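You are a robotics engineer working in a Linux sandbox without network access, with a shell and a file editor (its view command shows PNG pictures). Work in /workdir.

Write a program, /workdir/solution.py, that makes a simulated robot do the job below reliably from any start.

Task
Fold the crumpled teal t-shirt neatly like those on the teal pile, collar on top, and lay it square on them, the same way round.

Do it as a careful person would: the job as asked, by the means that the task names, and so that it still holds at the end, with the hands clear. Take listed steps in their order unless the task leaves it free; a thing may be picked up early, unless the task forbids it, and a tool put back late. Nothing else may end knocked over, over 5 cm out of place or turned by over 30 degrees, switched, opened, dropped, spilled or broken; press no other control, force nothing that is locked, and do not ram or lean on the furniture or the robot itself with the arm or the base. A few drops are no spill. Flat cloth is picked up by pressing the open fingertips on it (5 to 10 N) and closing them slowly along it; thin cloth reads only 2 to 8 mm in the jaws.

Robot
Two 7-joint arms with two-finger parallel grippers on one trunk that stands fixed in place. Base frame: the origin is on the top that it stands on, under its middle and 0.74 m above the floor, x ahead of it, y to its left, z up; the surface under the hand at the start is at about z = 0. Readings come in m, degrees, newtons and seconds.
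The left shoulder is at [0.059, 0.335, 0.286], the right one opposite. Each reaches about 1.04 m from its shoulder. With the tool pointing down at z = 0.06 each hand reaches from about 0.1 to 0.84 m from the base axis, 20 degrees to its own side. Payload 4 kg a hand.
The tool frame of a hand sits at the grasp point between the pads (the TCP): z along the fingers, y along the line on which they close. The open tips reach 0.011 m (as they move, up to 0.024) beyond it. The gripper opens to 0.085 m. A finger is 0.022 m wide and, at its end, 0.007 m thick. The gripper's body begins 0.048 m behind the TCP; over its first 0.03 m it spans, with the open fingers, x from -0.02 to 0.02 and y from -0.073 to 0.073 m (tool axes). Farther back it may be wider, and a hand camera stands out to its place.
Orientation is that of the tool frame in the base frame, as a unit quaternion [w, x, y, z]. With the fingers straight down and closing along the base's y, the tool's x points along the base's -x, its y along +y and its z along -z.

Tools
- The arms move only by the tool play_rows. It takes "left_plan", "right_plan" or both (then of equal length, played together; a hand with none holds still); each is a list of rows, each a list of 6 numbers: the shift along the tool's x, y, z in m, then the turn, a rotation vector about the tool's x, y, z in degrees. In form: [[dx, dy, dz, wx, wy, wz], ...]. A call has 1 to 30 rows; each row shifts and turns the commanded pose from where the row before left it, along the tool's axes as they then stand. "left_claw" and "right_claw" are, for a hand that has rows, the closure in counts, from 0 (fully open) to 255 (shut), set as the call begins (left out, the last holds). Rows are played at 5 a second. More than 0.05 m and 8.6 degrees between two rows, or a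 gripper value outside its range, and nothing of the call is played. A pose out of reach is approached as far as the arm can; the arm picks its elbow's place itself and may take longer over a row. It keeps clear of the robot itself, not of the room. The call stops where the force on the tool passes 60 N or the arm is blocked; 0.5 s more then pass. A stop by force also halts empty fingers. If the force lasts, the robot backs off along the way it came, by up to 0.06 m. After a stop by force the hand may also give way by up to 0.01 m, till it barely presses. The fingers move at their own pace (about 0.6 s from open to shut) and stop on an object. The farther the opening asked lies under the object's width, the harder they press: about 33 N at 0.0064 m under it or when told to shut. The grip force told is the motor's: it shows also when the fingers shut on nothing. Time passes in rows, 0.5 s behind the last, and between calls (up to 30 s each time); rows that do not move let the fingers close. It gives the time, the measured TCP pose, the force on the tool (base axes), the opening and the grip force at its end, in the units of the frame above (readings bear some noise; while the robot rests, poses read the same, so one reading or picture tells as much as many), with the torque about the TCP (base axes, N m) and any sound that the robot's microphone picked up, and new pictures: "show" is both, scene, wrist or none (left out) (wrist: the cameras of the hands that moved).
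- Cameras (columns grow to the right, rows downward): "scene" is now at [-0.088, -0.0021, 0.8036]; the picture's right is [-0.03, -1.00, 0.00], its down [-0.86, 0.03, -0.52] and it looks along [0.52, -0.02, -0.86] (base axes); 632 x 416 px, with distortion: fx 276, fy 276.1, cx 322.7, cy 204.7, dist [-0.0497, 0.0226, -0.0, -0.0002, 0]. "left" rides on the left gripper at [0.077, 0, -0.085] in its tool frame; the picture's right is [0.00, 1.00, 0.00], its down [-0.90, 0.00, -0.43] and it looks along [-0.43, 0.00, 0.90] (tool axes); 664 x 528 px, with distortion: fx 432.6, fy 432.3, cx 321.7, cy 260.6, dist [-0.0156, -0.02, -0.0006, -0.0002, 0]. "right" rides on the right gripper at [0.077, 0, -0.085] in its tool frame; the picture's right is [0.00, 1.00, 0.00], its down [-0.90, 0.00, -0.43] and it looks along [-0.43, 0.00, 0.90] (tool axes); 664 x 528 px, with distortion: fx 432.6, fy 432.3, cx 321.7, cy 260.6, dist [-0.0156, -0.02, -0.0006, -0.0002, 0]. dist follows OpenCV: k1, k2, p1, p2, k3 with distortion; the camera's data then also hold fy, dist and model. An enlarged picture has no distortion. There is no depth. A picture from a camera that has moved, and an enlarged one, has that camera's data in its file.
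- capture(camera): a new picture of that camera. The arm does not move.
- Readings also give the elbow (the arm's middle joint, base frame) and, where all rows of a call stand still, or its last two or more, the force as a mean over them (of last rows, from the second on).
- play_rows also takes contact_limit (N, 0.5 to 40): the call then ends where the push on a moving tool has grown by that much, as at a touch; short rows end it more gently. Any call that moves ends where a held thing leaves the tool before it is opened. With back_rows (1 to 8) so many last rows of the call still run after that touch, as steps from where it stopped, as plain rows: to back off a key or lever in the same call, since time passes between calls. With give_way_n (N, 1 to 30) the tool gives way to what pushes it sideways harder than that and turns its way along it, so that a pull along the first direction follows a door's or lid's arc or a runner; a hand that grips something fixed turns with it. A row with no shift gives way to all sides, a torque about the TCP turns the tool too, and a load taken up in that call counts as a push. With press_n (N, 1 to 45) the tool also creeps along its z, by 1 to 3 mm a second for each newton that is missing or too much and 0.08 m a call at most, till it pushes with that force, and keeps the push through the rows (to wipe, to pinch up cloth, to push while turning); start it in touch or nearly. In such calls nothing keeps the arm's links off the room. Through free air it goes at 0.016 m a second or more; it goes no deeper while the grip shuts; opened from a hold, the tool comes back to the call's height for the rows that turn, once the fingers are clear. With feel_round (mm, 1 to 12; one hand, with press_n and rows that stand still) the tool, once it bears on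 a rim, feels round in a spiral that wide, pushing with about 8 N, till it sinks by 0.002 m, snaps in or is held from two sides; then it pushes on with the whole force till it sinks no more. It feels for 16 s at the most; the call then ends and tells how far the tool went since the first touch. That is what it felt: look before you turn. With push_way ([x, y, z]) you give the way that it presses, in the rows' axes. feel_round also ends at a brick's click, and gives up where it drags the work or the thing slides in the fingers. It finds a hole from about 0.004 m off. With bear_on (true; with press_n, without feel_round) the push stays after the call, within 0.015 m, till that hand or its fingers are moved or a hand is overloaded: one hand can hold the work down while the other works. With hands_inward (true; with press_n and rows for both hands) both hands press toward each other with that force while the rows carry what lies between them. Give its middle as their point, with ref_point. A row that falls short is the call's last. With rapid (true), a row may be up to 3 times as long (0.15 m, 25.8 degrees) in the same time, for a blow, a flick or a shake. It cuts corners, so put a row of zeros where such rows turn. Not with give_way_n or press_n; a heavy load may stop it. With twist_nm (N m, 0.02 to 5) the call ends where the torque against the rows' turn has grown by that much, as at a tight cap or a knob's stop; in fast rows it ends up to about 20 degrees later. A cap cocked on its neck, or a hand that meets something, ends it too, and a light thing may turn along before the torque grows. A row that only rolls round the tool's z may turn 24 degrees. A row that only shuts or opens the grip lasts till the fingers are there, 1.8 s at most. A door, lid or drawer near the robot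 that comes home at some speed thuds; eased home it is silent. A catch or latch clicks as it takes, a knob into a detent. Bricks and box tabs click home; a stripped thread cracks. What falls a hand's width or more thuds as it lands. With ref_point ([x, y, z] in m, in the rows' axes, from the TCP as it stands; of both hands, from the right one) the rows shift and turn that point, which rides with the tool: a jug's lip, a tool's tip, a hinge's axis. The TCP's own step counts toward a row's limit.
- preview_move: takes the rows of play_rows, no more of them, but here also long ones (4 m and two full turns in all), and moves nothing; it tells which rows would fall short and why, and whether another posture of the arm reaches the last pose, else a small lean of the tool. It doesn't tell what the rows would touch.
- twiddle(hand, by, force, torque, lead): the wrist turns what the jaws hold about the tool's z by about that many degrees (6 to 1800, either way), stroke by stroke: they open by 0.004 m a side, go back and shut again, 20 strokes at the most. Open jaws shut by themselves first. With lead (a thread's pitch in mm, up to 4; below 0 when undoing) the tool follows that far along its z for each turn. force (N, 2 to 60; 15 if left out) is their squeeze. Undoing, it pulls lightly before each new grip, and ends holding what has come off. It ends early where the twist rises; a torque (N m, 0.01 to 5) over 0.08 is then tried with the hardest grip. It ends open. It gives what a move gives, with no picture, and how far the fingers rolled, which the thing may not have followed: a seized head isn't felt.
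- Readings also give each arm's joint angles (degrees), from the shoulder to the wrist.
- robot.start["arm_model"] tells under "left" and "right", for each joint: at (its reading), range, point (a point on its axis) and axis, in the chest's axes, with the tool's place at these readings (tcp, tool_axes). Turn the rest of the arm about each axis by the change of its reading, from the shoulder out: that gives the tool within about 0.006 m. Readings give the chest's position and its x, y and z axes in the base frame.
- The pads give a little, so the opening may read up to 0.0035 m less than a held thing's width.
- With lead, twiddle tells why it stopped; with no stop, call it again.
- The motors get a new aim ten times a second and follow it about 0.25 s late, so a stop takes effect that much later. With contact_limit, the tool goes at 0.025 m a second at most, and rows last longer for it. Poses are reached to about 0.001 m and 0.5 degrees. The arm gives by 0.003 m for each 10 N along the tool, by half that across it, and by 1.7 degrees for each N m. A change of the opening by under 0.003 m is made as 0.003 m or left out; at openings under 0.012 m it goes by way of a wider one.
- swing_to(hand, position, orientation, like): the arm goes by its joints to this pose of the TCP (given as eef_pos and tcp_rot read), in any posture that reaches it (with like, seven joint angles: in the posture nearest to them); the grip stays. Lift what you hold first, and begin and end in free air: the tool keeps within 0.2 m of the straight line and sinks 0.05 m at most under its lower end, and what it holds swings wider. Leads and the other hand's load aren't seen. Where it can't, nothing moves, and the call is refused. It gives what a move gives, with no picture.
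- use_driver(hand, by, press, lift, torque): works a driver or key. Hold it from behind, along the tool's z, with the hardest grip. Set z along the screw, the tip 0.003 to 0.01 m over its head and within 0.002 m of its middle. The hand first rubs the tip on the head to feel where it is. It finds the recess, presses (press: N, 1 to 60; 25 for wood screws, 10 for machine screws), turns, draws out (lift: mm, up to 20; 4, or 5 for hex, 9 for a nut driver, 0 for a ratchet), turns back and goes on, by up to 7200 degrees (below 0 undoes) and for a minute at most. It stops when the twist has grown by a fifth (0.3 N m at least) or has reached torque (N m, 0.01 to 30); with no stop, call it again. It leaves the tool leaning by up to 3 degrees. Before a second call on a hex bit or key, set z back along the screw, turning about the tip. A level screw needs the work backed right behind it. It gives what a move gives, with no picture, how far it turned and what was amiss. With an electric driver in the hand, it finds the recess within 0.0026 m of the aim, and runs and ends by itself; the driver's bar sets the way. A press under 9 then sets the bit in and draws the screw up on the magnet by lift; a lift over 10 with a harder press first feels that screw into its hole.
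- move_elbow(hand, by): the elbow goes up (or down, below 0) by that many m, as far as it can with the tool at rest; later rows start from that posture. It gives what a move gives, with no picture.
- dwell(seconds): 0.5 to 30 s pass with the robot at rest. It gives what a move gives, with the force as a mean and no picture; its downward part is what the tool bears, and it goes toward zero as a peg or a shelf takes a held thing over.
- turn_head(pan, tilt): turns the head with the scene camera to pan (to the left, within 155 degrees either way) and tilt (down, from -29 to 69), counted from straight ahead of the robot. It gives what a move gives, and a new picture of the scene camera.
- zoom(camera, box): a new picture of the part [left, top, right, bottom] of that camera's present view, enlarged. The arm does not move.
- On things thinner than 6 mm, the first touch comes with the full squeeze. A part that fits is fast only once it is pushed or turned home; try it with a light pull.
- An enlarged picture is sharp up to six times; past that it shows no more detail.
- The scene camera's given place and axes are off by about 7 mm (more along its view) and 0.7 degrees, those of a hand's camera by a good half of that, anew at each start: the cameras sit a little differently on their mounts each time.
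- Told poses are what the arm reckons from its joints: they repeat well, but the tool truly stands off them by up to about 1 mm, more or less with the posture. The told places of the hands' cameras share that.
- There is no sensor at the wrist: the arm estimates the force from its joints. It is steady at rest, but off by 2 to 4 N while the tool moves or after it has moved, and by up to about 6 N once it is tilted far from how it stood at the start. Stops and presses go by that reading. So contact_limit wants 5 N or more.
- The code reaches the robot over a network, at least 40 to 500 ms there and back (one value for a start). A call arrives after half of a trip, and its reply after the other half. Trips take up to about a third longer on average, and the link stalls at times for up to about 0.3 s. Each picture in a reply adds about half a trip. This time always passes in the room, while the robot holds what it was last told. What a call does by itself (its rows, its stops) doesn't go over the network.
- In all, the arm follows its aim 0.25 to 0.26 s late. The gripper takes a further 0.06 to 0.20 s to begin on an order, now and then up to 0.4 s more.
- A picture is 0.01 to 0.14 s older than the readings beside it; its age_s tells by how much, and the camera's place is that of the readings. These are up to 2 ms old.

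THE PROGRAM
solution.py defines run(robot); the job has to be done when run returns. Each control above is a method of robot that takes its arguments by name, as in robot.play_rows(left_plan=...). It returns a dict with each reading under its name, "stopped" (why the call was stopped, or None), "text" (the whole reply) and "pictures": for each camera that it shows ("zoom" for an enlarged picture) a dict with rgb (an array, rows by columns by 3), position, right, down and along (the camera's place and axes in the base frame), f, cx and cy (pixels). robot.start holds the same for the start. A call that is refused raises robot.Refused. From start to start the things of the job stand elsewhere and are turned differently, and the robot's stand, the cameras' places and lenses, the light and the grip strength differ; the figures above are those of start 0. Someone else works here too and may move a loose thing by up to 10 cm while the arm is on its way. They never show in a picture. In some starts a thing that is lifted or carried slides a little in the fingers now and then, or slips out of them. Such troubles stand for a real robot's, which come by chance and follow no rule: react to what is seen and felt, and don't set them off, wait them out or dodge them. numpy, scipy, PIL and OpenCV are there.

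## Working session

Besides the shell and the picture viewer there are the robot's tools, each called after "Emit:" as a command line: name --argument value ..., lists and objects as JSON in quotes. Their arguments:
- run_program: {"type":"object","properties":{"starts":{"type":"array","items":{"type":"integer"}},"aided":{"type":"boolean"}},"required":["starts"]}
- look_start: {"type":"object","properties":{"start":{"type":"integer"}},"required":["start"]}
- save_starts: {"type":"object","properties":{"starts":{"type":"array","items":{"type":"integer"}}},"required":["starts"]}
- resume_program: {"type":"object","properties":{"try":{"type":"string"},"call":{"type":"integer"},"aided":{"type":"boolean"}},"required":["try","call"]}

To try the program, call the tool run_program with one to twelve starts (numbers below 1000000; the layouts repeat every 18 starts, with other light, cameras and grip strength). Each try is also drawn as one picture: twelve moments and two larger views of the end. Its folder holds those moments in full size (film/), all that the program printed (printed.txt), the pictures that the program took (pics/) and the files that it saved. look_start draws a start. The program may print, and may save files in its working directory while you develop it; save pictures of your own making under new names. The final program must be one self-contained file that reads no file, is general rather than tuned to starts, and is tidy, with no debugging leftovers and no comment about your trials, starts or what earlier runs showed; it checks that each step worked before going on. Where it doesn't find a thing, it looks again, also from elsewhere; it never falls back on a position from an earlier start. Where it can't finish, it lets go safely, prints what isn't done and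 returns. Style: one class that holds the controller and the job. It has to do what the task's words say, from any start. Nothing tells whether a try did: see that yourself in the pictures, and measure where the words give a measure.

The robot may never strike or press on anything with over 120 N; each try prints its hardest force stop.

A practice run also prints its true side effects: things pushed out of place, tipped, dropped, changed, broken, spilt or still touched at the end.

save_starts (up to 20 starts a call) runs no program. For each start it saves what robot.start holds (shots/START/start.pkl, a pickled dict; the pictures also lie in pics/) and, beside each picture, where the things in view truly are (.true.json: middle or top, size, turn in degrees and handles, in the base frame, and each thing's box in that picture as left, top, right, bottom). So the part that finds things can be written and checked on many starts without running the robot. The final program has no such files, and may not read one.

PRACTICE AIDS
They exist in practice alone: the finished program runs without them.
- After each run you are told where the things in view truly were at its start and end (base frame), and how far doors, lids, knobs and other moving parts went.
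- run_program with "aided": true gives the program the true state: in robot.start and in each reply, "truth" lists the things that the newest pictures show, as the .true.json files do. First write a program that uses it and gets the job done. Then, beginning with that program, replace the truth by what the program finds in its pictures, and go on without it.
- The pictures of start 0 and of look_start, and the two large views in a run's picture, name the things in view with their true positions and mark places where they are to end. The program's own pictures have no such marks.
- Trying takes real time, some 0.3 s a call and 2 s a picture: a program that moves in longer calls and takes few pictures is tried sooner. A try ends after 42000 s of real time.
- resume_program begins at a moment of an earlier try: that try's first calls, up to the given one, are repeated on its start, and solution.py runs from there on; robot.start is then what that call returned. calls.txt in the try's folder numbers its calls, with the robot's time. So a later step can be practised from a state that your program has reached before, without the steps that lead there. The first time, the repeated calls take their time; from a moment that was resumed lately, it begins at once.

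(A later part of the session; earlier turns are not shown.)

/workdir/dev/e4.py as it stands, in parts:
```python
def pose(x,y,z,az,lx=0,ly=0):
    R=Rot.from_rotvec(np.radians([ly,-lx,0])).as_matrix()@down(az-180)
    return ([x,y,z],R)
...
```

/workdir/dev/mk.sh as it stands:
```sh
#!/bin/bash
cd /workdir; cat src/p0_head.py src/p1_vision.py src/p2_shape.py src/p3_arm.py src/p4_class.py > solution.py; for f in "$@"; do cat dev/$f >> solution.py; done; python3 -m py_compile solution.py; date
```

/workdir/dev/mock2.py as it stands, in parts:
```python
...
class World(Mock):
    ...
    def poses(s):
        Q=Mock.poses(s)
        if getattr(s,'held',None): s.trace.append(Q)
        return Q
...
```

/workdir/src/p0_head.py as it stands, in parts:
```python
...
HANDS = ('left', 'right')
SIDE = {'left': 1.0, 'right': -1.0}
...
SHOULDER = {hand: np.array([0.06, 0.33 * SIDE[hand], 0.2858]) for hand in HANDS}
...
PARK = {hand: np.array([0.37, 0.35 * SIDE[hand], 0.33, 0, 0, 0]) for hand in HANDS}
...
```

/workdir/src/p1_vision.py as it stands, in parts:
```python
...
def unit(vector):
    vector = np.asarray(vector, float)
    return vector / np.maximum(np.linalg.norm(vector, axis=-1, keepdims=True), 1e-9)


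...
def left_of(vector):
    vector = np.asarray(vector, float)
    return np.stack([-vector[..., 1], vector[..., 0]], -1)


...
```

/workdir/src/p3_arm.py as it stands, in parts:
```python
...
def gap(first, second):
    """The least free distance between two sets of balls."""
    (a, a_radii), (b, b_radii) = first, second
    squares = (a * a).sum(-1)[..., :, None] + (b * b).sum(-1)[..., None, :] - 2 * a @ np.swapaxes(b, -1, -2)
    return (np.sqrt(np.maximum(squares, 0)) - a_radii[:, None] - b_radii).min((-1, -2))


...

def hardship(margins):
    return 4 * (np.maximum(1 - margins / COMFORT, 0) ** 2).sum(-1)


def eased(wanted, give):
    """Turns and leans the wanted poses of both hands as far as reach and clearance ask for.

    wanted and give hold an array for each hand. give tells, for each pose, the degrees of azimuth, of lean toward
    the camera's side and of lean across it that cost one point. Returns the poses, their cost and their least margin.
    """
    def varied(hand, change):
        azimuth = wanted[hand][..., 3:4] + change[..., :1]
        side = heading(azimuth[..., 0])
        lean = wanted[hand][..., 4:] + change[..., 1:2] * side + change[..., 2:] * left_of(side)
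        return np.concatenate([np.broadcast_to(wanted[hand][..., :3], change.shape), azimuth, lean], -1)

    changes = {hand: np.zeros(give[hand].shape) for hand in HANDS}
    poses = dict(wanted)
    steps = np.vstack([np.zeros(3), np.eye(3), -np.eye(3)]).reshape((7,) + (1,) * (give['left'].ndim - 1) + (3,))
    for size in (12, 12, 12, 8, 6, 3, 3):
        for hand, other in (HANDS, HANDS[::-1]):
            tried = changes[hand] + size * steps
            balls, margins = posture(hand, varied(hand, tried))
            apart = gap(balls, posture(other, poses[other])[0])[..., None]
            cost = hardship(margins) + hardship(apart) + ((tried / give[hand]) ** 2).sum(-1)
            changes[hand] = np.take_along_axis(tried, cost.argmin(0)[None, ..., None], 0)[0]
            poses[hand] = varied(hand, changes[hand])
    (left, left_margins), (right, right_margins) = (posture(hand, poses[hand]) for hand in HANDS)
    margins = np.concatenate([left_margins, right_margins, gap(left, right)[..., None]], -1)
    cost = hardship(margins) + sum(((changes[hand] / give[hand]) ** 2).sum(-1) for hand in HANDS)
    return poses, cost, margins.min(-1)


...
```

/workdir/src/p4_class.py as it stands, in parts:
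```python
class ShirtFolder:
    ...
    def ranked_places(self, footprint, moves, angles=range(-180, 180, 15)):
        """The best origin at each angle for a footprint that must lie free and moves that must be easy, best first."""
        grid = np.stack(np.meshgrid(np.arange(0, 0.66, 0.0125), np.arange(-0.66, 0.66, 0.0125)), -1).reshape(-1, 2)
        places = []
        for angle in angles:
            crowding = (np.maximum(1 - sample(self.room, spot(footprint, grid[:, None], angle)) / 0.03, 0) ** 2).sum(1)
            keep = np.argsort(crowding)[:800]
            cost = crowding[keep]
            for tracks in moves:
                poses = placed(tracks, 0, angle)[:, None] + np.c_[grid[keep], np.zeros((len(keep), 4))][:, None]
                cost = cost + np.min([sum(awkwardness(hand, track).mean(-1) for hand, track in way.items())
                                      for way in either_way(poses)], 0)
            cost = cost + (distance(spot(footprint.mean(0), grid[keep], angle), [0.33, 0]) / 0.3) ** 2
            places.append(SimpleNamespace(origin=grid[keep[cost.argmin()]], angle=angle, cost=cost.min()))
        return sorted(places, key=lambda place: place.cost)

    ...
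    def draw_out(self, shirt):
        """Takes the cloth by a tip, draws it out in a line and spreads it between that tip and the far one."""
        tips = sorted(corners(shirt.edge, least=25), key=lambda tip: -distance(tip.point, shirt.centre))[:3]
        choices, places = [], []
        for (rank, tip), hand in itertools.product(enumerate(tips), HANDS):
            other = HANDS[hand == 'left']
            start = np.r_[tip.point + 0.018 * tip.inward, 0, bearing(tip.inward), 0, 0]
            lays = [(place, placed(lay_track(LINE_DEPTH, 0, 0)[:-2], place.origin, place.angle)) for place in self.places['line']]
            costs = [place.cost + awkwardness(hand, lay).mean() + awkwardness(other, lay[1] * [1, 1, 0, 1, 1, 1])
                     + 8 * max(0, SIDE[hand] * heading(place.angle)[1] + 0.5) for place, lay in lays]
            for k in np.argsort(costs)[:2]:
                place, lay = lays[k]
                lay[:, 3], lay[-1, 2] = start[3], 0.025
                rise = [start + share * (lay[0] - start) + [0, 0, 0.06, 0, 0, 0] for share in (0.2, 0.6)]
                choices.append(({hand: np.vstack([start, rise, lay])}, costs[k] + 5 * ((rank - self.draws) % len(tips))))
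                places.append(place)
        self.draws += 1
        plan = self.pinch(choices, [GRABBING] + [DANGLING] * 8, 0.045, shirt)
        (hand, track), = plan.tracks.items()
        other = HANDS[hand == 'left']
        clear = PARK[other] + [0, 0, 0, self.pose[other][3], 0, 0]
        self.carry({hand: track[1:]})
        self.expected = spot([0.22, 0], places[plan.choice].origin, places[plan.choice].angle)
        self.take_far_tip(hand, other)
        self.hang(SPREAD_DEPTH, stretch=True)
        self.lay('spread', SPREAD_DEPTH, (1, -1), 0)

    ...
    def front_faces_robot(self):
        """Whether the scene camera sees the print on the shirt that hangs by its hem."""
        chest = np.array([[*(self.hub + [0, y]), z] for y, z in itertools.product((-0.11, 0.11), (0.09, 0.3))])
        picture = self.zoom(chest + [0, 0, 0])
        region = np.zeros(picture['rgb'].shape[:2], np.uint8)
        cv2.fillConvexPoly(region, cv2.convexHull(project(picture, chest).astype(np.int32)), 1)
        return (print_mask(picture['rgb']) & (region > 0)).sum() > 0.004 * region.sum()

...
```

```bash
cd /workdir && python3 - <<'E'
import re
p='src/p3_arm.py'; s=open(p).read()
s=s.replace('''def hardship(margins):''','''def uncrossed(poses):
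    """How far one of the hands keeps to its own side of the line along the other's arm."""
    return np.max([-SIDE[hand] * (left_of(unit(poses[hand][..., :2] - SHOULDER[hand][:2]))
                                  * (poses[other][..., :2] - SHOULDER[hand][:2])).sum(-1) for hand, other in (HANDS, HANDS[::-1])], 0)


def hardship(margins):''')
s=s.replace("margins = np.concatenate([left_margins, right_margins, gap(left, right)[..., None]], -1)","margins = np.concatenate([left_margins, right_margins, np.stack([gap(left, right), uncrossed(poses) - 0.03], -1)], -1)")
open(p,'w').write(s)
p='src/p4_class.py'; s=open(p).read()
s=s.replace('''        places = []
        for angle in angles:
            crowding''','''        places, footprint = [], np.vstack([footprint, (footprint + footprint.mean(0)) / 2, footprint.mean(0)])
        for angle in angles:
            crowding''')
s=s.replace("        clear = PARK[other] + [0, 0, 0, self.pose[other][3], 0, 0]\n","").replace("chest + [0, 0, 0]","chest")
open(p,'w').write(s)
E
cd dev; ./mk.sh devwrap.py e6.py; (python3 mock2.py 2 13 15 2 > /tmp/a.txt 2>&1 &  python3 mock2.py 5 13 15 2 > /tmp/b.txt 2>&1; wait); cut -c1-330 /tmp/a.txt /tmp/b.txt;  grep -A3 " hub" /tmp/m_start49/log.txt /tmp/m_start51/log.txt| cut -c1-250
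```

```text
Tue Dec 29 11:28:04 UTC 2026
== layout 13
   WARN call 1 {'left': (-0.009, [0.42, 0.34, 0.27, -172.52, 1.03, 0.38], [0.46, -0.06, 0.25, 174.52, 0.11, 0.11])}
['draw', 'cuff', 'hem', 'put']
  end done t=177 calls=70 cpu=20 ('line', 'left', [0.57, 0.14, 0.02, -33.3, -0.0, 0.0], -150) ('diag', [0.44, 0.04], 135) ('sleeves', [0.44, 0.04], 135) ('flat', [0.18, 0.23], -60) ('half', ('l', [33.0, -3.0, -2.0], [33.0, 2.0, 23.0]), ('r', [33.0, 0.0, 0.0], [33.0, 17.0, 11.0])) ('strip', ('l', [54.0, 9.0, 12.0], [33.0, -27.0, 
== layout 15
   WARN call 35 {'right': (-0.013, [0.29, 0.02, 0.13, -30.0, 21.79, -4.26], [0.15, -0.22, 0.13, -22.8, 25.03, -12.72])}
   pinch depth right 45 flat
['draw', 'cuff', 'hem', 'cuff', 'put']
  end done t=201 calls=79 cpu=17 ('line', 'left', [0.13, 0.1, 0.03, -1.19, -2.92, 4.06], -45) ('diag', [0.2, -0.28], 30) ('sleeves', [0.2, -0.28], 30) ('flat', [0.13, -0.05], -30) ('flat', [0.21, -0.22], 15) ('half', ('l', [-74.0, -0.0, -0.0], [-74.0, -17.0, 16.0]), ('r', [-74.0, 0.0, 0.0], [-74.0, -6.0, 19.0])) ('strip', ('l', 
== layout 2
   WARN call 35 {'right': (-0.002, [0.32, -0.34, 0.45, -105.0, -1.59, -36.84], [0.05, -0.27, 0.45, -96.0, -3.35, 6.39])}
   WARN call 47 {'right': (-0.005, [0.15, 0.16, 0.08, -25.78, -13.51, 6.52], [0.01, -0.07, 0.08, 169.22, -37.33, 7.11])}
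   WARN call 48 {'right': (-0.009, [0.15, 0.16, 0.05, -25.78, -13.51, 6.52], [0.01, -0.07, 0.06, 169.22, -37.33, 7.11])}
['draw', 'cuff', 'hem', 'put']
  end done t=184 calls=71 cpu=15 ('line', 'right', [0.4, -0.27, 0.03, -71.43, -0.0, -0.0], 105) ('diag', [0.11, -0.06], 30) ('sleeves', [0.11, -0.06], 30) ('flat', [0.3, 0.11], -105) ('half', ('l', [-17.0, -0.0, -0.0], [-17.0, 20.0, -2.0]), ('r', [-17.0, -0.0, -0.0], [-17.0, 17.0, -11.0])) ('strip', ('l', [-26.0, -14.0, 7.0], [-
== layout 13
   WARN call 1 {'left': (-0.009, [0.42, 0.34, 0.27, -172.52, 1.03, 0.38], [0.46, -0.06, 0.25, 174.52, 0.11, 0.11])}
   WARN call 55 {'left': (-0.016, [0.23, 0.28, 0.08, 62.27, -2.29, -29.13], [0.16, 0.16, 0.08, 58.77, 17.28, -0.12])}
   WARN call 57 {'left': (-0.011, [0.16, 0.31, 0.09, 60.77, -14.0, -21.96], [0.1, 0.2, 0.09, 52.27, 3.92, 10.28])}
['draw', 'cuff', 'hem', 'put']
  end done t=178 calls=69 cpu=18 ('line', 'left', [0.57, 0.14, 0.02, -66.0, -0.0, 0.0], -150) ('diag', [0.44, 0.04], 135) ('sleeves', [0.44, 0.04], 135) ('flat', [0.5, 0.05], 150) ('half', ('l', [61.0, -0.0, -0.0], [61.0, -13.0, -16.0]), ('r', [61.0, 0.0, 0.0], [61.0, -10.0, -17.0])) ('strip', ('l', [61.0, -0.0, -0.0], [61.0, 10
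== layout 15
Traceback (most recent call last):
  File "/workdir/dev/mock2.py", line 112, in <module>
    ns['run'](m); print('  end',m.state,f't={m.t:.0f} calls={m.calls} cpu={time.time()-t:.0f}',*m.events,sep=' ')
    ~~~~~~~~~^^^
  File "/workdir/solution.py", line 1105, in run
    elif C and sh.area>0.06: story.append('cuff'); s.spread_by_sleeves(sh,C[0])
                                                   ~~~~~~~~~~~~~~~~~~~^^^^^^^^^
  File "/workdir/solution.py", line 1078, in g
    r=f(self,*a,**k)
  File "/workdir/solution.py", line 980, in spread_by_sleeves
    self.lay('spread', SPREAD_DEPTH, (1, -1), 0)
    ~~~~~~~~^^^^^^^^^^^^^^^^^^^^^^^^^^^^^^^^^^^^
  File "/workdir/solution.py", line 970, in lay
    self.set_down(found[0].tracks, 0.035)
    ~~~~~~~~~~~~~^^^^^^^^^^^^^^^^^^^^^^^^
  File "/workdir/solution.py", line 674, in set_down
    self.set_jaws(tracks, opening)
    ~~~~~~~~~~~~~^^^^^^^^^^^^^^^^^
  File "/workdir/solution.py", line 591, in set_jaws
    self.move({hand: [self.pose[hand]] for hand in hands}, opening=opening)
    ~~~~~~~~~^^^^^^^^^^^^^^^^^^^^^^^^^^^^^^^^^^^^^^^^^^^^^^^^^^^^^^^^^^^^^^
  File "/workdir/solution.py", line 570, in move
    self.reply = self.robot.play_rows(**rows, **options)
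                 ~~~~~~~~~~~~~~~~~~~~^^^^^^^^^^^^^^^^^^^
  File "/workdir/solution.py", line 1060, in call
    r=getattr(s.r,name)(**k); s.n+=1; s.t=r.get('t',s.t)
  File "/workdir/dev/mock2.py", line 71, in play_rows
    if gone: s.release(gone,Q)
             ~~~~~~~~~^^^^^^^^
  File "/workdir/dev/mock2.py", line 91, in release
    left=np.sign((Q['left'][:2]-Q['right'][:2])@hd(a+90)); assert (left>0)==s.face,'face up'
                                                                  ^^^^^^^^^^^^^^^^
AssertionError: face up
/tmp/m_start49/log.txt:   hub [0.288 0.04 ] 
/tmp/m_start49/log.txt-   line: [0.58 0.14]-150:0.0 [ 0.2  -0.24]60:0.0 [ 0.12 -0.17]45:0.0 [ 0.21 -0.24]75:0.0 [0.59 0.14]-165:0.1 [0.32 0.31]-105:0.1 [0.51 0.2 ]-135:0.1 
/tmp/m_start49/log.txt-   spread: [0.24 0.23]-45:0.4 [0.44 0.04]135:0.5 [ 0.11 -0.05]30:0.5 [0.39 0.  ]120:0.6 [0.1  0.08]-30:0.6 [0.22 0.3 ]-60:0.8 [0.12 0.1 ]-15:1.0 
/tmp/m_start49/log.txt-   flat: [0.46 0.19]-150:4.7 [0.49 0.05]150:5.5 [0.48 0.13]-165:6.2 [0.43 0.28]-135:6.2 [0.15 0.21]-45:6.6 [0.18 0.23]-60:6.9 [0.45 0.01]135:7.2
--
/tmp/m_start51/log.txt:   hub [ 0.325 -0.21 ] 
/tmp/m_start51/log.txt-   line: [0.51 0.1 ]-135:0.1 [0.12 0.1 ]-45:0.1 [0.51 0.13]-120:0.2 [0.15 0.13]-60:0.2 [ 0.05 -0.14]0:0.2 [0.52 0.05]-150:0.2 [ 0.34 -0.47]90:0.4 
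/tmp/m_start51/log.txt-   spread: [ 0.2  -0.29]30:0.6 [ 0.21 -0.31]45:0.6 [ 0.21 -0.22]15:0.6 [ 0.49 -0.21]-180:0.8 [ 0.24 -0.24]0:1.0 [ 0.25 -0.32]60:1.3 [ 0.26 -0.27]75:1.4 
/tmp/m_start51/log.txt-   flat: [ 0.51 -0.11]-165:7.1 [ 0.12 -0.05]-30:8.2 [ 0.51 -0.16]-180:9.2 [ 0.15 -0.1 ]-15:9.4 [ 0.49 -0.11]-150:11.2 [ 0.39 -0.02]-105:12.2 [0.32 0.01]-90:12.7
```

Emit:
run_program --starts '[0,19,39,59,79,98,117,136,155,174,194,214]' --aided true

```text
start 0: the program ran to its end; ended at 208 s after 91 calls; force stops 0; side effects: none; picture: runs/006_start0/film.png
truly, at the start (base frame, m): teal t-shirt middle [0.361, 0.02, 0.026], its own corners (two of the hem, then the upper outer ends) [[0.344, 0.029, 0.001], [0.37, -0.033, 0.001], [0.387, -0.071, 0.005], [0.305, 0.101, 0.001]], the middle of its top edge [0.346, -0.094, 0.001], 23% lying open; folded teal t-shirt middle [0.332, 0.443, 0.031], turned 91.0 degrees; folded teal t-shirt middle [0.334, 0.44, 0.01], turned 89.0 degrees
truly, at the end (base frame, m): teal t-shirt middle [0.325, 0.08, 0.005], its own corners (two of the hem, then the upper outer ends) [[0.544, -0.03, 0.013], [0.467, 0.254, 0.012], [0.203, 0.225, 0.001], [0.302, -0.123, 0.001]], the middle of its top edge [0.133, 0.041, 0.002], 88% lying open; folded teal t-shirt middle [0.332, 0.443, 0.031], turned 91.0 degrees; folded teal t-shirt middle [0.334, 0.44, 0.01], turned 89.0 degrees
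['draw', 'cuff', 'hem', 'hem', 'hem', 'hem'] gave up

start 19: the program ran to its end; ended at 206 s after 96 calls; force stops 0; side effects: none; picture: runs/006_start19/film.png
truly, at the start (base frame, m): teal t-shirt middle [0.345, -0.022, 0.026], its own corners (two of the hem, then the upper outer ends) [[0.328, -0.013, 0.001], [0.358, -0.073, 0.001], [0.377, -0.111, 0.005], [0.284, 0.056, 0.001]], the middle of its top edge [0.338, -0.136, 0.001], 24% lying open; folded teal t-shirt middle [0.332, 0.343, 0.031], turned 91.0 degrees; folded teal t-shirt middle [0.334, 0.34, 0.01], turned 89.0 degrees
truly, at the end (base frame, m): teal t-shirt middle [0.351, 0.342, 0.057], its own corners (two of the hem, then the upper outer ends) [[0.253, 0.302, 0.047], [0.261, 0.38, 0.059], [0.347, 0.371, 0.07], [0.332, 0.31, 0.06]], the middle of its top edge [0.241, 0.345, 0.043], 24% lying open; folded teal t-shirt middle [0.332, 0.343, 0.031], turned 91.0 degrees; folded teal t-shirt middle [0.334, 0.34, 0.01], turned 89.0 degrees
['draw', 'hem', 'stopped in row 2 (left hand): the arm wa', 'put']

start 39: the program ran to its end; ended at 250 s after 103 calls; force stops 0; side effects: none; picture: runs/006_start39/film.png
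truly, at the start (base frame, m): teal t-shirt middle [0.266, -0.137, 0.026], its own corners (two of the hem, then the upper outer ends) [[0.247, -0.139, 0.001], [0.302, -0.177, 0.001], [0.337, -0.2, 0.005], [0.175, -0.099, 0.001]], the middle of its top edge [0.315, -0.242, 0.001], 24% lying open
truly, at the end (base frame, m): teal t-shirt middle [0.274, 0.294, 0.059], its own corners (two of the hem, then the upper outer ends) [[0.247, 0.309, 0.049], [0.216, 0.38, 0.043], [0.163, 0.245, 0.007], [0.276, 0.285, 0.051]], the middle of its top edge [0.16, 0.279, 0.046], 27% lying open; folded teal t-shirt middle [0.282, 0.293, 0.031], turned 91.0 degrees; folded teal t-shirt middle [0.284, 0.29, 0.01], turned 89.0 degrees
['draw', 'cuff', 'hem', 'put']

start 59: the program crashed; ended at 155 s after 58 calls; force stops 0; side effects: child tee is still touched; picture: runs/006_start59/film.png
truly, at the start (base frame, m): teal t-shirt middle [0.341, -0.166, 0.026], its own corners (two of the hem, then the upper outer ends) [[0.326, -0.154, 0.001], [0.342, -0.219, 0.001], [0.353, -0.26, 0.005], [0.298, -0.077, 0.001]], the middle of its top edge [0.309, -0.276, 0.001], 24% lying open; folded teal t-shirt middle [0.332, 0.243, 0.031], turned 91.0 degrees; folded teal t-shirt middle [0.334, 0.24, 0.01], turned 89.0 degrees
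truly, at the end (base frame, m): teal t-shirt middle [0.352, -0.072, 0.023], its own corners (two of the hem, then the upper outer ends) [[0.184, -0.18, 0.095], [0.261, 0.098, 0.12], [0.47, 0.079, 0.001], [0.378, -0.248, 0.001]], the middle of its top edge [0.526, -0.116, 0.004], 71% lying open; folded teal t-shirt middle [0.332, 0.243, 0.031], turned 91.0 degrees; folded teal t-shirt middle [0.334, 0.24, 0.01], turned 89.0 degrees
Traceback (most recent call last):
  File "solution.py", line 1104, in run
    if H and sh.area>0.08: story.append('hem'); s.spread_by_hem(sh,H[0])
                                                ~~~~~~~~~~~~~~~^^^^^^^^^
  File "solution.py", line 1078, in g
    r=f(self,*a,**k)
  File "solution.py", line 989, in spread_by_hem
    self.lay('flat', HEM_DEPTH, (1,) if self.front_faces_robot() else (-1,), lean, slack=-0.005)
    ~~~~~~~~^^^^^^^^^^^^^^^^^^^^^^^^^^^^^^^^^^^^^^^^^^^^^^^^^^^^^^^^^^^^^^^^^^^^^^^^^^^^^^^^^^^^
  File "solution.py", line 970, in lay
    self.set_down(found[0].tracks, 0.035)
    ~~~~~~~~~~~~~^^^^^^^^^^^^^^^^^^^^^^^^
  File "solution.py", line 673, in set_down
    self.carry({hand: track[:-2] for hand, track in tracks.items()}, step)
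    ~~~~~~~~~~^^^^^^^^^^^^^^^^^^^^^^^^^^^^^^^^^^^^^^^^^^^^^^^^^^^^^^^^^^^^
  File "solution.py", line 668, in carry
    self.move(tracks, step)
    ~~~~~~~~~^^^^^^^^^^^^^^
  File "solution.py", line 579, in move
    raise RuntimeError(self.reply['stopped'])
RuntimeError: stopped in row 25 (right hand): the arm was blocked (forearm on something outside); the commanded pose is now the measured one

During handling of the above exception, another exception occurred:

Traceback (most recent call last):
  File "solution.py", line 1107, in run
    except RuntimeError as e: log('TROUBLE',e); story.append(str(e)[:40]); s.let_go()
                                                                           ~~~~~~~~^^
  File "solution.py", line 1078, in g
    r=f(self,*a,**k)
  File "solution.py", line 635, in let_go
    self.move(plan.tracks)
    ~~~~~~~~~^^^^^^^^^^^^^
  File "solution.py", line 579, in move
    raise RuntimeError(self.reply['stopped'])
RuntimeError: stopped in row 1 (right hand): the arm was blocked (forearm on something outside); the commanded pose is now the measured one

start 79: the program ran to its end; ended at 224 s after 100 calls; force stops 0; side effects: none; picture: runs/006_start79/film.png
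truly, at the start (base frame, m): teal t-shirt middle [0.246, 0.003, 0.026], its own corners (two of the hem, then the upper outer ends) [[0.228, 0.009, 0.001], [0.264, -0.047, 0.001], [0.287, -0.083, 0.005], [0.177, 0.074, 0.001]], the middle of its top edge [0.251, -0.112, 0.001], 24% lying open; folded teal t-shirt middle [0.282, 0.393, 0.031], turned 91.0 degrees; folded teal t-shirt middle [0.284, 0.39, 0.01], turned 89.0 degrees
truly, at the end (base frame, m): teal t-shirt middle [0.302, 0.396, 0.056], its own corners (two of the hem, then the upper outer ends) [[0.204, 0.352, 0.051], [0.192, 0.412, 0.05], [0.276, 0.494, 0.041], [0.275, 0.388, 0.056]], the middle of its top edge [0.192, 0.404, 0.052], 25% lying open; folded teal t-shirt middle [0.282, 0.393, 0.031], turned 91.0 degrees; folded teal t-shirt middle [0.284, 0.39, 0.01], turned 89.0 degrees
['draw', 'cuff', 'hem', 'put']

start 98: the program ran to its end; ended at 211 s after 94 calls; force stops 0; side effects: none; picture: runs/006_start98/film.png
truly, at the start (base frame, m): teal t-shirt middle [0.29, -0.053, 0.026], its own corners (two of the hem, then the upper outer ends) [[0.275, -0.041, 0.001], [0.288, -0.107, 0.001], [0.296, -0.148, 0.005], [0.252, 0.038, 0.001]], the middle of its top edge [0.251, -0.162, 0.001], 24% lying open; folded teal t-shirt middle [0.282, 0.393, 0.031], turned 91.0 degrees; folded teal t-shirt middle [0.284, 0.39, 0.01], turned 89.0 degrees
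truly, at the end (base frame, m): teal t-shirt middle [0.416, -0.018, 0.008], its own corners (two of the hem, then the upper outer ends) [[0.265, 0.027, 0.013], [0.303, 0.212, 0.002], [0.299, -0.122, 0.008], [0.466, -0.192, 0.012]], the middle of its top edge [0.479, -0.151, 0.024], 45% lying open; folded teal t-shirt middle [0.282, 0.393, 0.031], turned 91.0 degrees; folded teal t-shirt middle [0.284, 0.39, 0.01], turned 89.0 degrees
['draw', 'hem', 'stopped in row 3 (right hand): the arm w', 'draw', 'draw'] gave up

start 117: the program ran to its end; ended at 214 s after 95 calls; force stops 0; side effects: none; picture: runs/006_start117/film.png
truly, at the start (base frame, m): teal t-shirt middle [0.305, -0.02, 0.026], its own corners (two of the hem, then the upper outer ends) [[0.287, -0.017, 0.001], [0.333, -0.066, 0.001], [0.362, -0.096, 0.005], [0.225, 0.037, 0.001]], the middle of its top edge [0.332, -0.132, 0.001], 24% lying open; folded teal t-shirt middle [0.332, 0.343, 0.031], turned 91.0 degrees; folded teal t-shirt middle [0.334, 0.34, 0.01], turned 89.0 degrees
truly, at the end (base frame, m): teal t-shirt middle [0.402, 0.003, 0.009], its own corners (two of the hem, then the upper outer ends) [[0.383, 0.045, 0.003], [0.474, 0.243, 0.019], [0.203, 0.112, 0.003], [0.475, -0.118, 0.031]], the middle of its top edge [0.296, -0.133, 0.002], 59% lying open; folded teal t-shirt middle [0.332, 0.344, 0.031], turned 91.0 degrees; folded teal t-shirt middle [0.334, 0.34, 0.01], turned 89.0 degrees
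['draw', 'hem', 'draw', 'cuff', 'stopped in row 7 (right hand): the arm w', 'draw'] gave up

start 136: the program ran to its end; ended at 203 s after 88 calls; force stops 0; side effects: none; picture: runs/006_start136/film.png
truly, at the start (base frame, m): teal t-shirt middle [0.236, 0.018, 0.026], its own corners (two of the hem, then the upper outer ends) [[0.218, 0.025, 0.001], [0.253, -0.033, 0.001], [0.275, -0.068, 0.005], [0.168, 0.09, 0.001]], the middle of its top edge [0.238, -0.097, 0.001], 24% lying open; folded teal t-shirt middle [0.282, 0.393, 0.031], turned 91.0 degrees; folded teal t-shirt middle [0.284, 0.39, 0.01], turned 89.0 degrees
truly, at the end (base frame, m): teal t-shirt middle [0.264, 0.036, 0.009], its own corners (two of the hem, then the upper outer ends) [[0.277, -0.176, 0.012], [0.256, -0.195, 0.017], [0.25, 0.116, 0.014], [0.295, 0.116, 0.026]], the middle of its top edge [0.252, 0.234, 0.002], 45% lying open; folded teal t-shirt middle [0.282, 0.393, 0.031], turned 91.0 degrees; folded teal t-shirt middle [0.284, 0.39, 0.01], turned 89.0 degrees
['draw', 'cuff', 'hem', 'a hand has no cloth']

start 155: the program ran to its end; ended at 181 s after 75 calls; force stops 0; side effects: none; picture: runs/006_start155/film.png
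truly, at the start (base frame, m): teal t-shirt middle [0.383, 0.029, 0.026], its own corners (two of the hem, then the upper outer ends) [[0.365, 0.033, 0.001], [0.408, -0.019, 0.001], [0.435, -0.051, 0.005], [0.306, 0.09, 0.001]], the middle of its top edge [0.403, -0.085, 0.001], 24% lying open; folded teal t-shirt middle [0.332, 0.443, 0.031], turned 91.0 degrees; folded teal t-shirt middle [0.334, 0.44, 0.01], turned 89.0 degrees
truly, at the end (base frame, m): teal t-shirt middle [0.345, -0.127, 0.012], its own corners (two of the hem, then the upper outer ends) [[0.39, -0.286, 0.023], [0.355, -0.272, 0.017], [0.312, -0.013, 0.009], [0.304, -0.044, 0.032]], the middle of its top edge [0.279, 0.058, 0.002], 34% lying open; folded teal t-shirt middle [0.332, 0.443, 0.031], turned 91.0 degrees; folded teal t-shirt middle [0.334, 0.44, 0.01], turned 89.0 degrees
['draw', 'hem', 'a hand has no cloth']

start 174: the program did not end by itself; ended at 2074 s after 2555 calls; force stops 0; side effects: child tee is still touched; picture: runs/006_start174/film.png
truly, at the start (base frame, m): teal t-shirt middle [0.22, 0.022, 0.026], its own corners (two of the hem, then the upper outer ends) [[0.204, 0.032, 0.001], [0.226, -0.031, 0.001], [0.241, -0.07, 0.005], [0.169, 0.107, 0.001]], the middle of its top edge [0.199, -0.091, 0.001], 23% lying open; folded teal t-shirt middle [0.282, 0.443, 0.031], turned 91.0 degrees; folded teal t-shirt middle [0.284, 0.44, 0.01], turned 89.0 degrees
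truly, at the end (base frame, m): teal t-shirt middle [0.377, -0.063, 0.125], its own corners (two of the hem, then the upper outer ends) [[0.174, -0.084, 0.002], [0.392, 0.068, 0.015], [0.421, -0.049, 0.295], [0.438, -0.138, 0.001]], the middle of its top edge [0.469, -0.021, 0.2], 31% lying open

start 194: the program ran to its end; ended at 221 s after 105 calls; force stops 0; side effects: none; picture: runs/006_start194/film.png
truly, at the start (base frame, m): teal t-shirt middle [0.296, -0.034, 0.026], its own corners (two of the hem, then the upper outer ends) [[0.278, -0.028, 0.001], [0.315, -0.084, 0.001], [0.338, -0.119, 0.005], [0.227, 0.036, 0.001]], the middle of its top edge [0.302, -0.149, 0.001], 24% lying open; folded teal t-shirt middle [0.282, 0.393, 0.031], turned 91.0 degrees; folded teal t-shirt middle [0.284, 0.39, 0.01], turned 89.0 degrees
truly, at the end (base frame, m): teal t-shirt middle [0.333, -0.043, 0.01], its own corners (two of the hem, then the upper outer ends) [[0.234, 0.016, 0.002], [0.288, -0.218, 0.002], [0.228, -0.148, 0.001], [0.456, 0.19, 0.014]], the middle of its top edge [0.246, 0.047, 0.005], 50% lying open; folded teal t-shirt middle [0.282, 0.393, 0.031], turned 91.0 degrees; folded teal t-shirt middle [0.284, 0.39, 0.01], turned 89.0 degrees
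['draw', 'cuff', 'hem', 'stopped in row 23 (right hand): the arm ', 'draw', 'draw'] gave up

start 214: the program ran to its end; ended at 190 s after 83 calls; force stops 0; side effects: none; picture: runs/006_start214/film.png
truly, at the start (base frame, m): teal t-shirt middle [0.305, -0.042, 0.026], its own corners (two of the hem, then the upper outer ends) [[0.286, -0.037, 0.001], [0.327, -0.09, 0.001], [0.354, -0.123, 0.005], [0.23, 0.022, 0.001]], the middle of its top edge [0.32, -0.156, 0.001], 24% lying open; folded teal t-shirt middle [0.282, 0.393, 0.031], turned 91.0 degrees; folded teal t-shirt middle [0.284, 0.39, 0.01], turned 89.0 degrees
truly, at the end (base frame, m): teal t-shirt middle [0.327, -0.073, 0.009], its own corners (two of the hem, then the upper outer ends) [[0.448, 0.136, 0.002], [0.266, 0.123, 0.004], [0.12, -0.133, 0.01], [0.293, -0.134, 0.024]], the middle of its top edge [0.357, -0.209, 0.014], 63% lying open; folded teal t-shirt middle [0.282, 0.393, 0.031], turned 91.0 degrees; folded teal t-shirt middle [0.284, 0.39, 0.01], turned 89.0 degrees
['draw', 'stopped in row 11 (left hand): the arm w', 'draw', 'stopped in row 11 (left hand): the arm w', 'draw'] gave up
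```

```bash
cd /workdir/runs; for s in 0 19 39 59 79 98 117 136 155 174 194 214; do echo "== $s"; grep -h "TROUBLE\|!" 006_start$s/log.txt | cut -c1-200 | uniq -c | head -6; grep " t=" 006_start$s/log.txt | tail -1 | cut -c1-40; done
```

```text
== 0
91 t=207.9 w=4500 n=14  l: [0.37  0.351 
== 19
      1      ! right hand out of reach, approached as far as the arm can: row 23 (row 23: joint 4, 7 at its end (1 is at the shoulder); short by 0.003 m and 1.0 degrees)
      1      ! right hand out of reach, approached as far as the arm can: row 1 (row 1: joint 4, 7 at its end (1 is at the shoulder); short by 0.014 m and 5.0 degrees)
      1      ! left hand out of reach, approached as far as the arm can: row 1 (row 1: joint 4, 7 at its end (1 is at the shoulder); short by 0.009 m and 3.0 degrees)
      1      ! right hand out of reach, approached as far as the arm can: row 1 (row 1: joint 4, 7 at its end (1 is at the shoulder); short by 0.012 m and 5.0 degrees)
      1      ! right hand out of reach, approached as far as the arm can: row 1 (row 1: joint 4, 7 at its end (1 is at the shoulder); short by 0.012 m and 4.0 degrees)
      1      ! left hand out of reach, approached as far as the arm can: row 1 (row 1: joint 4, 7 at its end (1 is at the shoulder); short by 0.006 m and 2.0 degrees)
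95 t=206.0 w=4525 n=7  l: [0.369 0.35  0
== 39
102 t=249.7 w=5443 n=7  l: [0.37 0.35 0.
== 59
      1 TROUBLE stopped in row 25 (right hand): the arm was blocked (forearm on something outside); the commanded pose is now the measured one
      1      ! right hand out of reach, approached as far as the arm can: row 1 (row 1: joint 4 at its end (1 is at the shoulder); short by 0.018 m and 3.0 degrees)
58 t=154.3 w=3307 n=8 stopped in row 1 (
== 79
99 t=223.6 w=5060 n=7  l: [0.371 0.35  0
== 98
      1      ! left hand out of reach, approached as far as the arm can: row 26 (row 26: joint 4, 7 at its end (1 is at the shoulder); short by 0.018 m and 5.0 degrees)
      1      ! left hand out of reach, approached as far as the arm can: row 1 (row 1: joint 4, 7 at its end (1 is at the shoulder); short by 0.009 m and 3.0 degrees)
      1 TROUBLE stopped in row 3 (right hand): the arm was blocked (forearm on something outside); the commanded pose is now the measured one
94 t=210.6 w=5296 n=7  l: [0.369 0.35  0
== 117
      1 TROUBLE stopped in row 7 (right hand): the arm was blocked (forearm on something outside); the commanded pose is now the measured one
95 t=214.0 w=5208 n=7  l: [0.369 0.352 0
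== 136
      1      ! left hand out of reach, approached as far as the arm can: row 11 (row 11: the arm would meet the robot's body; short by 0.015 m and 4.0 degrees)
      1 TROUBLE a hand has no cloth
88 t=203.1 w=4506 n=17  l: [0.37  0.349 
== 155
      1 TROUBLE a hand has no cloth
75 t=180.9 w=4069 n=18  l: [0.37 0.35 0.
== 174
      1      ! left hand out of reach, approached as far as the arm can: row 27 (row 27: joint 4, 7 at its end (1 is at the shoulder); short by 0.017 m and 4.0 degrees)
      1      ! left hand out of reach, approached as far as the arm can: row 1 (row 1: joint 4, 7 at its end (1 is at the shoulder); short by 0.017 m and 4.0 degrees)
      1 TROUBLE stopped in row 3 (left hand): the arm was blocked (forearm on something outside); the commanded pose is now the measured one
      1      ! left hand out of reach, approached as far as the arm can: row 4 (row 4: joint 1 at its end (1 is at the shoulder); short by 0.008 m and 0.0 degrees)
      1      ! left hand out of reach, approached as far as the arm can: row 1 (row 1: joint 1 at its end (1 is at the shoulder); short by 0.039 m and 0.0 degrees)
      1      ! left hand out of reach, approached as far as the arm can: row 1 (row 1: joint 1 at its end (1 is at the shoulder); short by 0.037 m and 0.0 degrees)
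2554 t=2073.5 w=41995 n=25  l: [ 0.422 -
== 194
      1 TROUBLE stopped in row 23 (right hand): the arm was blocked (forearm on something outside); the commanded pose is now the measured one
105 t=221.3 w=5758 n=7  l: [0.369 0.35  
== 214
      2 TROUBLE stopped in row 11 (left hand): the arm was blocked (forearm on something outside); the commanded pose is now the measured one
83 t=190.1 w=4994 n=7  l: [0.37  0.351 0
```

View /workdir/runs/006_start19/film.png

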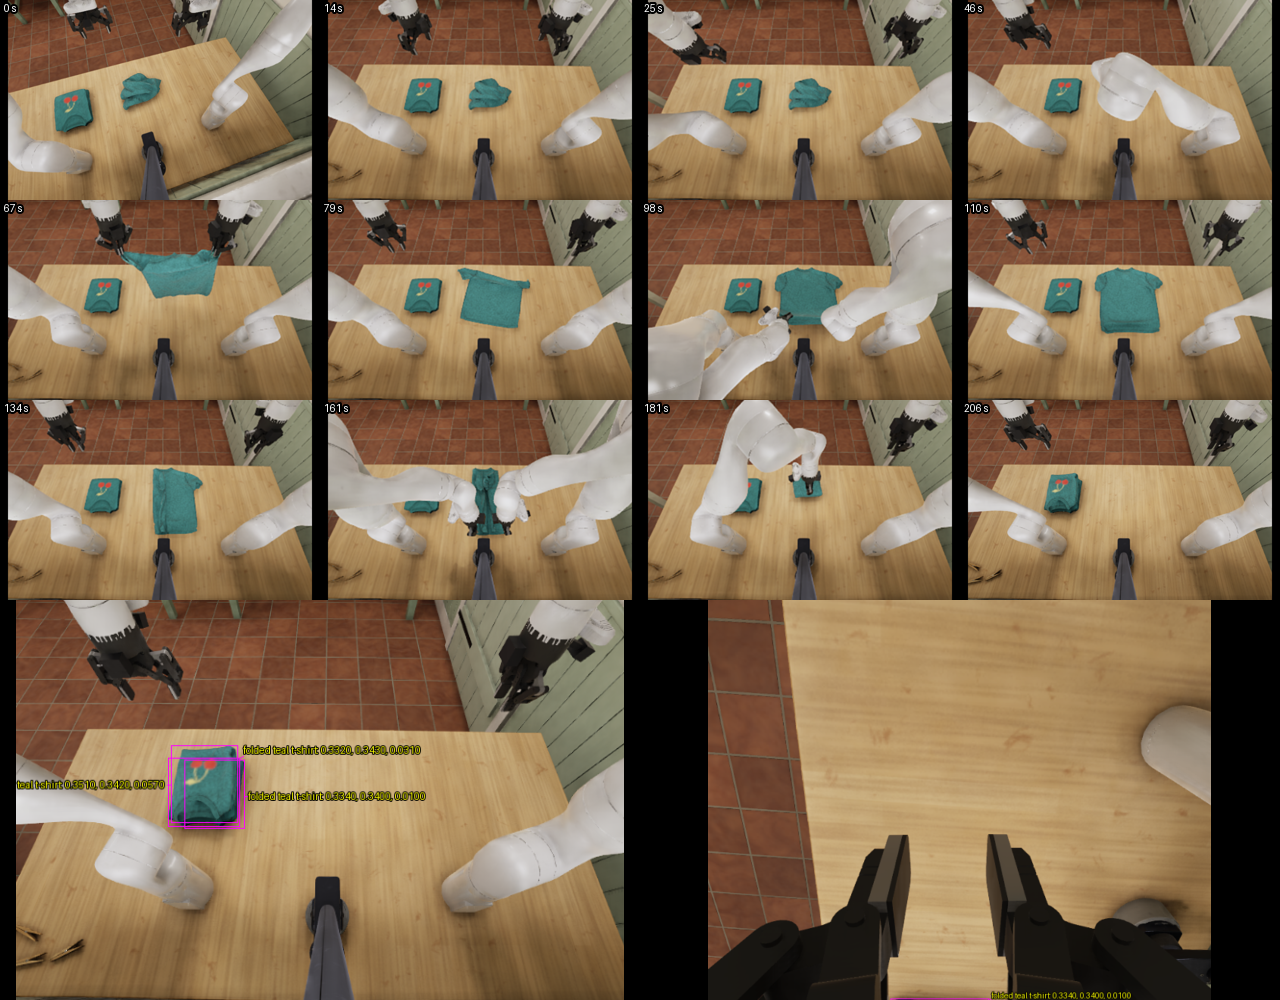

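```bash
cd /workdir/runs; for s in 19 59 98 117 174 194 214; do echo "== $s"; grep -m1 -B4 "TROUBLE" 006_start$s/log.txt | cut -c1-250; done; ls 006_start59; sed -n 1,6p 006_start59/calls.txt | cut -c1-300; ls 006_start59/film | head -20; du -sh 006_start174; df -h /workdir | tail -1
```

```text
== 19
49 t=102.0 w=2273 n=5  l: [0.162 0.102 0.041] [36. 39. -1.] F[-0.  0.  0.] o=0.0035 r: [ 0.174 -0.171  0.055] [-43.  27. -14.] F[ 1.  1. -2.] o=0.0032
     ! right hand out of reach, approached as far as the arm can: row 1 (row 1: joint 4, 7 at its end (1 is at the shoulder); short by 0.01 m and 4.0 degrees)
50 t=103.0 w=2307 n=5 stopped in row 2 (left hand): the arm was blocked (forearm o l: [0.161 0.101 0.041] [36. 39. -1.] F[-2. -0.  1.] o=0.0035 r: [ 0.173 -0.17   0.054] [-43.  27. -14.] F[ 1.  1. -0.] o=0.0032
     ! right hand out of reach, approached as far as the arm can: row 1 (row 1: joint 4, 7 at its end (1 is at the shoulder); short by 0.009 m and 3.0 degrees)
TROUBLE stopped in row 2 (left hand): the arm was blocked (forearm on something outside); the commanded pose is now the measured one
== 59
54 t=141.6 w=2828 n=14  l: [0.325 0.024 0.466] [90. -0. -9.] F[ 2.  1. -1.] o=0.0025 r: [ 0.325 -0.243  0.464] [90.  4.  3.] F[-2.  1.  0.] o=0.0036
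55 zoom {'camera': 'scene', 'box': [322, 138, 431, 191]}
   front_faces_robot True
56 t=150.3 w=3140 n=28 stopped in row 25 (right hand): the arm was blocked (forearm l: [0.243 0.102 0.096] [72. 25.  4.] F[ 3.  0. -0.] o=0.0025 r: [ 0.171 -0.161  0.095] [74. 34. -9.] F[-2.  2.  2.] o=0.0032
TROUBLE stopped in row 25 (right hand): the arm was blocked (forearm on something outside); the commanded pose is now the measured one
== 98
     ! left hand out of reach, approached as far as the arm can: row 26 (row 26: joint 4, 7 at its end (1 is at the shoulder); short by 0.018 m and 5.0 degrees)
46 t=94.4 w=2004 n=4  l: [0.181 0.102 0.053] [25. 33.  1.] F[ 2. -3. -1.] o=0.0032 r: [ 0.099 -0.164  0.038] [-37.  29. -11.] F[-0.  2.  0.] o=0.0032
     ! left hand out of reach, approached as far as the arm can: row 1 (row 1: joint 4, 7 at its end (1 is at the shoulder); short by 0.009 m and 3.0 degrees)
47 t=96.3 w=2071 n=4 stopped in row 3 (right hand): the arm was blocked (forearm  l: [0.171 0.104 0.041] [24. 38.  1.] F[ 1. -1. -2.] o=0.0032 r: [ 0.096 -0.164  0.034] [-36.  30. -11.] F[-1.  3. -2.] o=0.0032
TROUBLE stopped in row 3 (right hand): the arm was blocked (forearm on something outside); the commanded pose is now the measured one
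== 117
71 t=159.6 w=3879 n=1  l: [0.486 0.255 0.002] [-23.   0.  -0.] F[-3. -0.  6.] o=0.0029 r: [ 0.3   -0.126  0.002] [1. 0. 0.] F[ 1.  3. 13.] o=0.0035
72 t=163.6 w=4029 n=12  l: [0.324 0.19  0.362] [ 3.  0. -0.] F[-2.  1. -2.] o=0.0029 r: [ 0.325 -0.21   0.36 ] [27. -0. -0.] F[ 1.  0. -0.] o=0.0032
73 t=165.9 w=4123 n=5 stopped in row 5 (right hand): the force on the tool changed l: [0.324 0.222 0.362] [ 3.  0. -0.] F[-1. -2. -1.] o=0.0029 r: [ 0.325 -0.243  0.36 ] [27. -0. -0.] F[ 0.  5. -1.] o=0.0035
74 t=168.0 w=4184 n=20 stopped in row 7 (right hand): the arm was blocked (forearm  l: [0.21  0.267 0.347] [-11.   0.  -0.] F[-1. -2. -1.] o=0.0029 r: [ 0.103 -0.174  0.347] [13.  0.  0.] F[1. 1. 0.] o=0.0032
TROUBLE stopped in row 7 (right hand): the arm was blocked (forearm on something outside); the commanded pose is now the measured one
== 174
     ! left hand out of reach, approached as far as the arm can: row 27 (row 27: joint 4, 7 at its end (1 is at the shoulder); short by 0.017 m and 4.0 degrees)
48 t=102.1 w=2378 n=3  l: [0.181 0.114 0.052] [26. 36.  3.] F[-0. -2. -0.] o=0.0041 r: [ 0.095 -0.153  0.035] [-36.  32. -11.] F[0. 2. 0.] o=0.0033
     ! left hand out of reach, approached as far as the arm can: row 1 (row 1: joint 4, 7 at its end (1 is at the shoulder); short by 0.017 m and 4.0 degrees)
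49 t=103.4 w=2411 n=3 stopped in row 3 (left hand): the arm was blocked (forearm o l: [0.158 0.12  0.026] [25. 45.  0.] F[-0. -3.  1.] o=0.0041 r: [ 0.083 -0.148  0.02 ] [-30.  37.  -9.] F[-1.  2. -1.] o=0.0033
TROUBLE stopped in row 3 (left hand): the arm was blocked (forearm on something outside); the commanded pose is now the measured one
== 194
55 t=110.5 w=2528 n=14  l: [0.325 0.131 0.463] [ 0.  4. -3.] F[-1.  0.  1.] o=0.0041 r: [ 0.326 -0.127  0.465] [0. 4. 3.] F[-1.  3. -0.] o=0.0036
56 zoom {'camera': 'scene', 'box': [275, 149, 367, 193]}
   front_faces_robot True
57 t=116.1 w=2773 n=29 stopped in row 23 (right hand): the arm was blocked (forearm l: [0.236 0.079 0.116] [-9. 21.  3.] F[ 0. -2.  1.] o=0.0041 r: [ 0.171 -0.173  0.118] [-18.  32.  -9.] F[-0.  2. -4.] o=0.0036
TROUBLE stopped in row 23 (right hand): the arm was blocked (forearm on something outside); the commanded pose is now the measured one
== 214
31 t=64.3 w=872 n=1  l: [0.404 0.055 0.002] [-21.   0.  -1.] F[-1. -2.  8.] o=0.0037
32 t=68.3 w=1011 n=12  l: [0.324 0.185 0.361] [-8. -0. -0.] F[1. 0. 0.] o=0.0037 r: [ 0.325 -0.18   0.36 ] [-9. -0. -0.] F[-1. -1.  1.] o=0.0047
33 t=71.6 w=1190 n=7 stopped in row 7 (right hand): the force on the tool changed l: [0.325 0.234 0.361] [-8.  0. -0.] F[ 1. -3.  0.] o=0.0037 r: [ 0.325 -0.23   0.36 ] [-9. -0.  0.] F[-1.  3.  1.] o=0.0053
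34 t=74.5 w=1355 n=23 stopped in row 11 (left hand): the arm was blocked (forearm  l: [0.045 0.163 0.345] [ 7.  0. -0.] F[ 1. -2. -0.] o=0.0037 r: [ 0.158 -0.275  0.343] [ 6.  0. -0.] F[-3.  2. -2.] o=0.0053
TROUBLE stopped in row 11 (left hand): the arm was blocked (forearm on something outside); the commanded pose is now the measured one
calls.txt
film
film.png
log.txt
mounts.pkl
pics
printed.txt
solution.py
1 1.4 s turn_head
2 6.8 s play_rows
3 7.2 s capture
4 7.8 s capture
5 11.8 s play_rows
6 12.2 s capture
00_0s.png
01_7s.png
02_17s.png
03_30s.png
04_46s.png
05_57s.png
06_77s.png
07_95s.png
08_108s.png
09_123s.png
10_142s.png
11_155s.png
15M	006_start174
/dev/vda        252G  1.9G   80G   3% /
```

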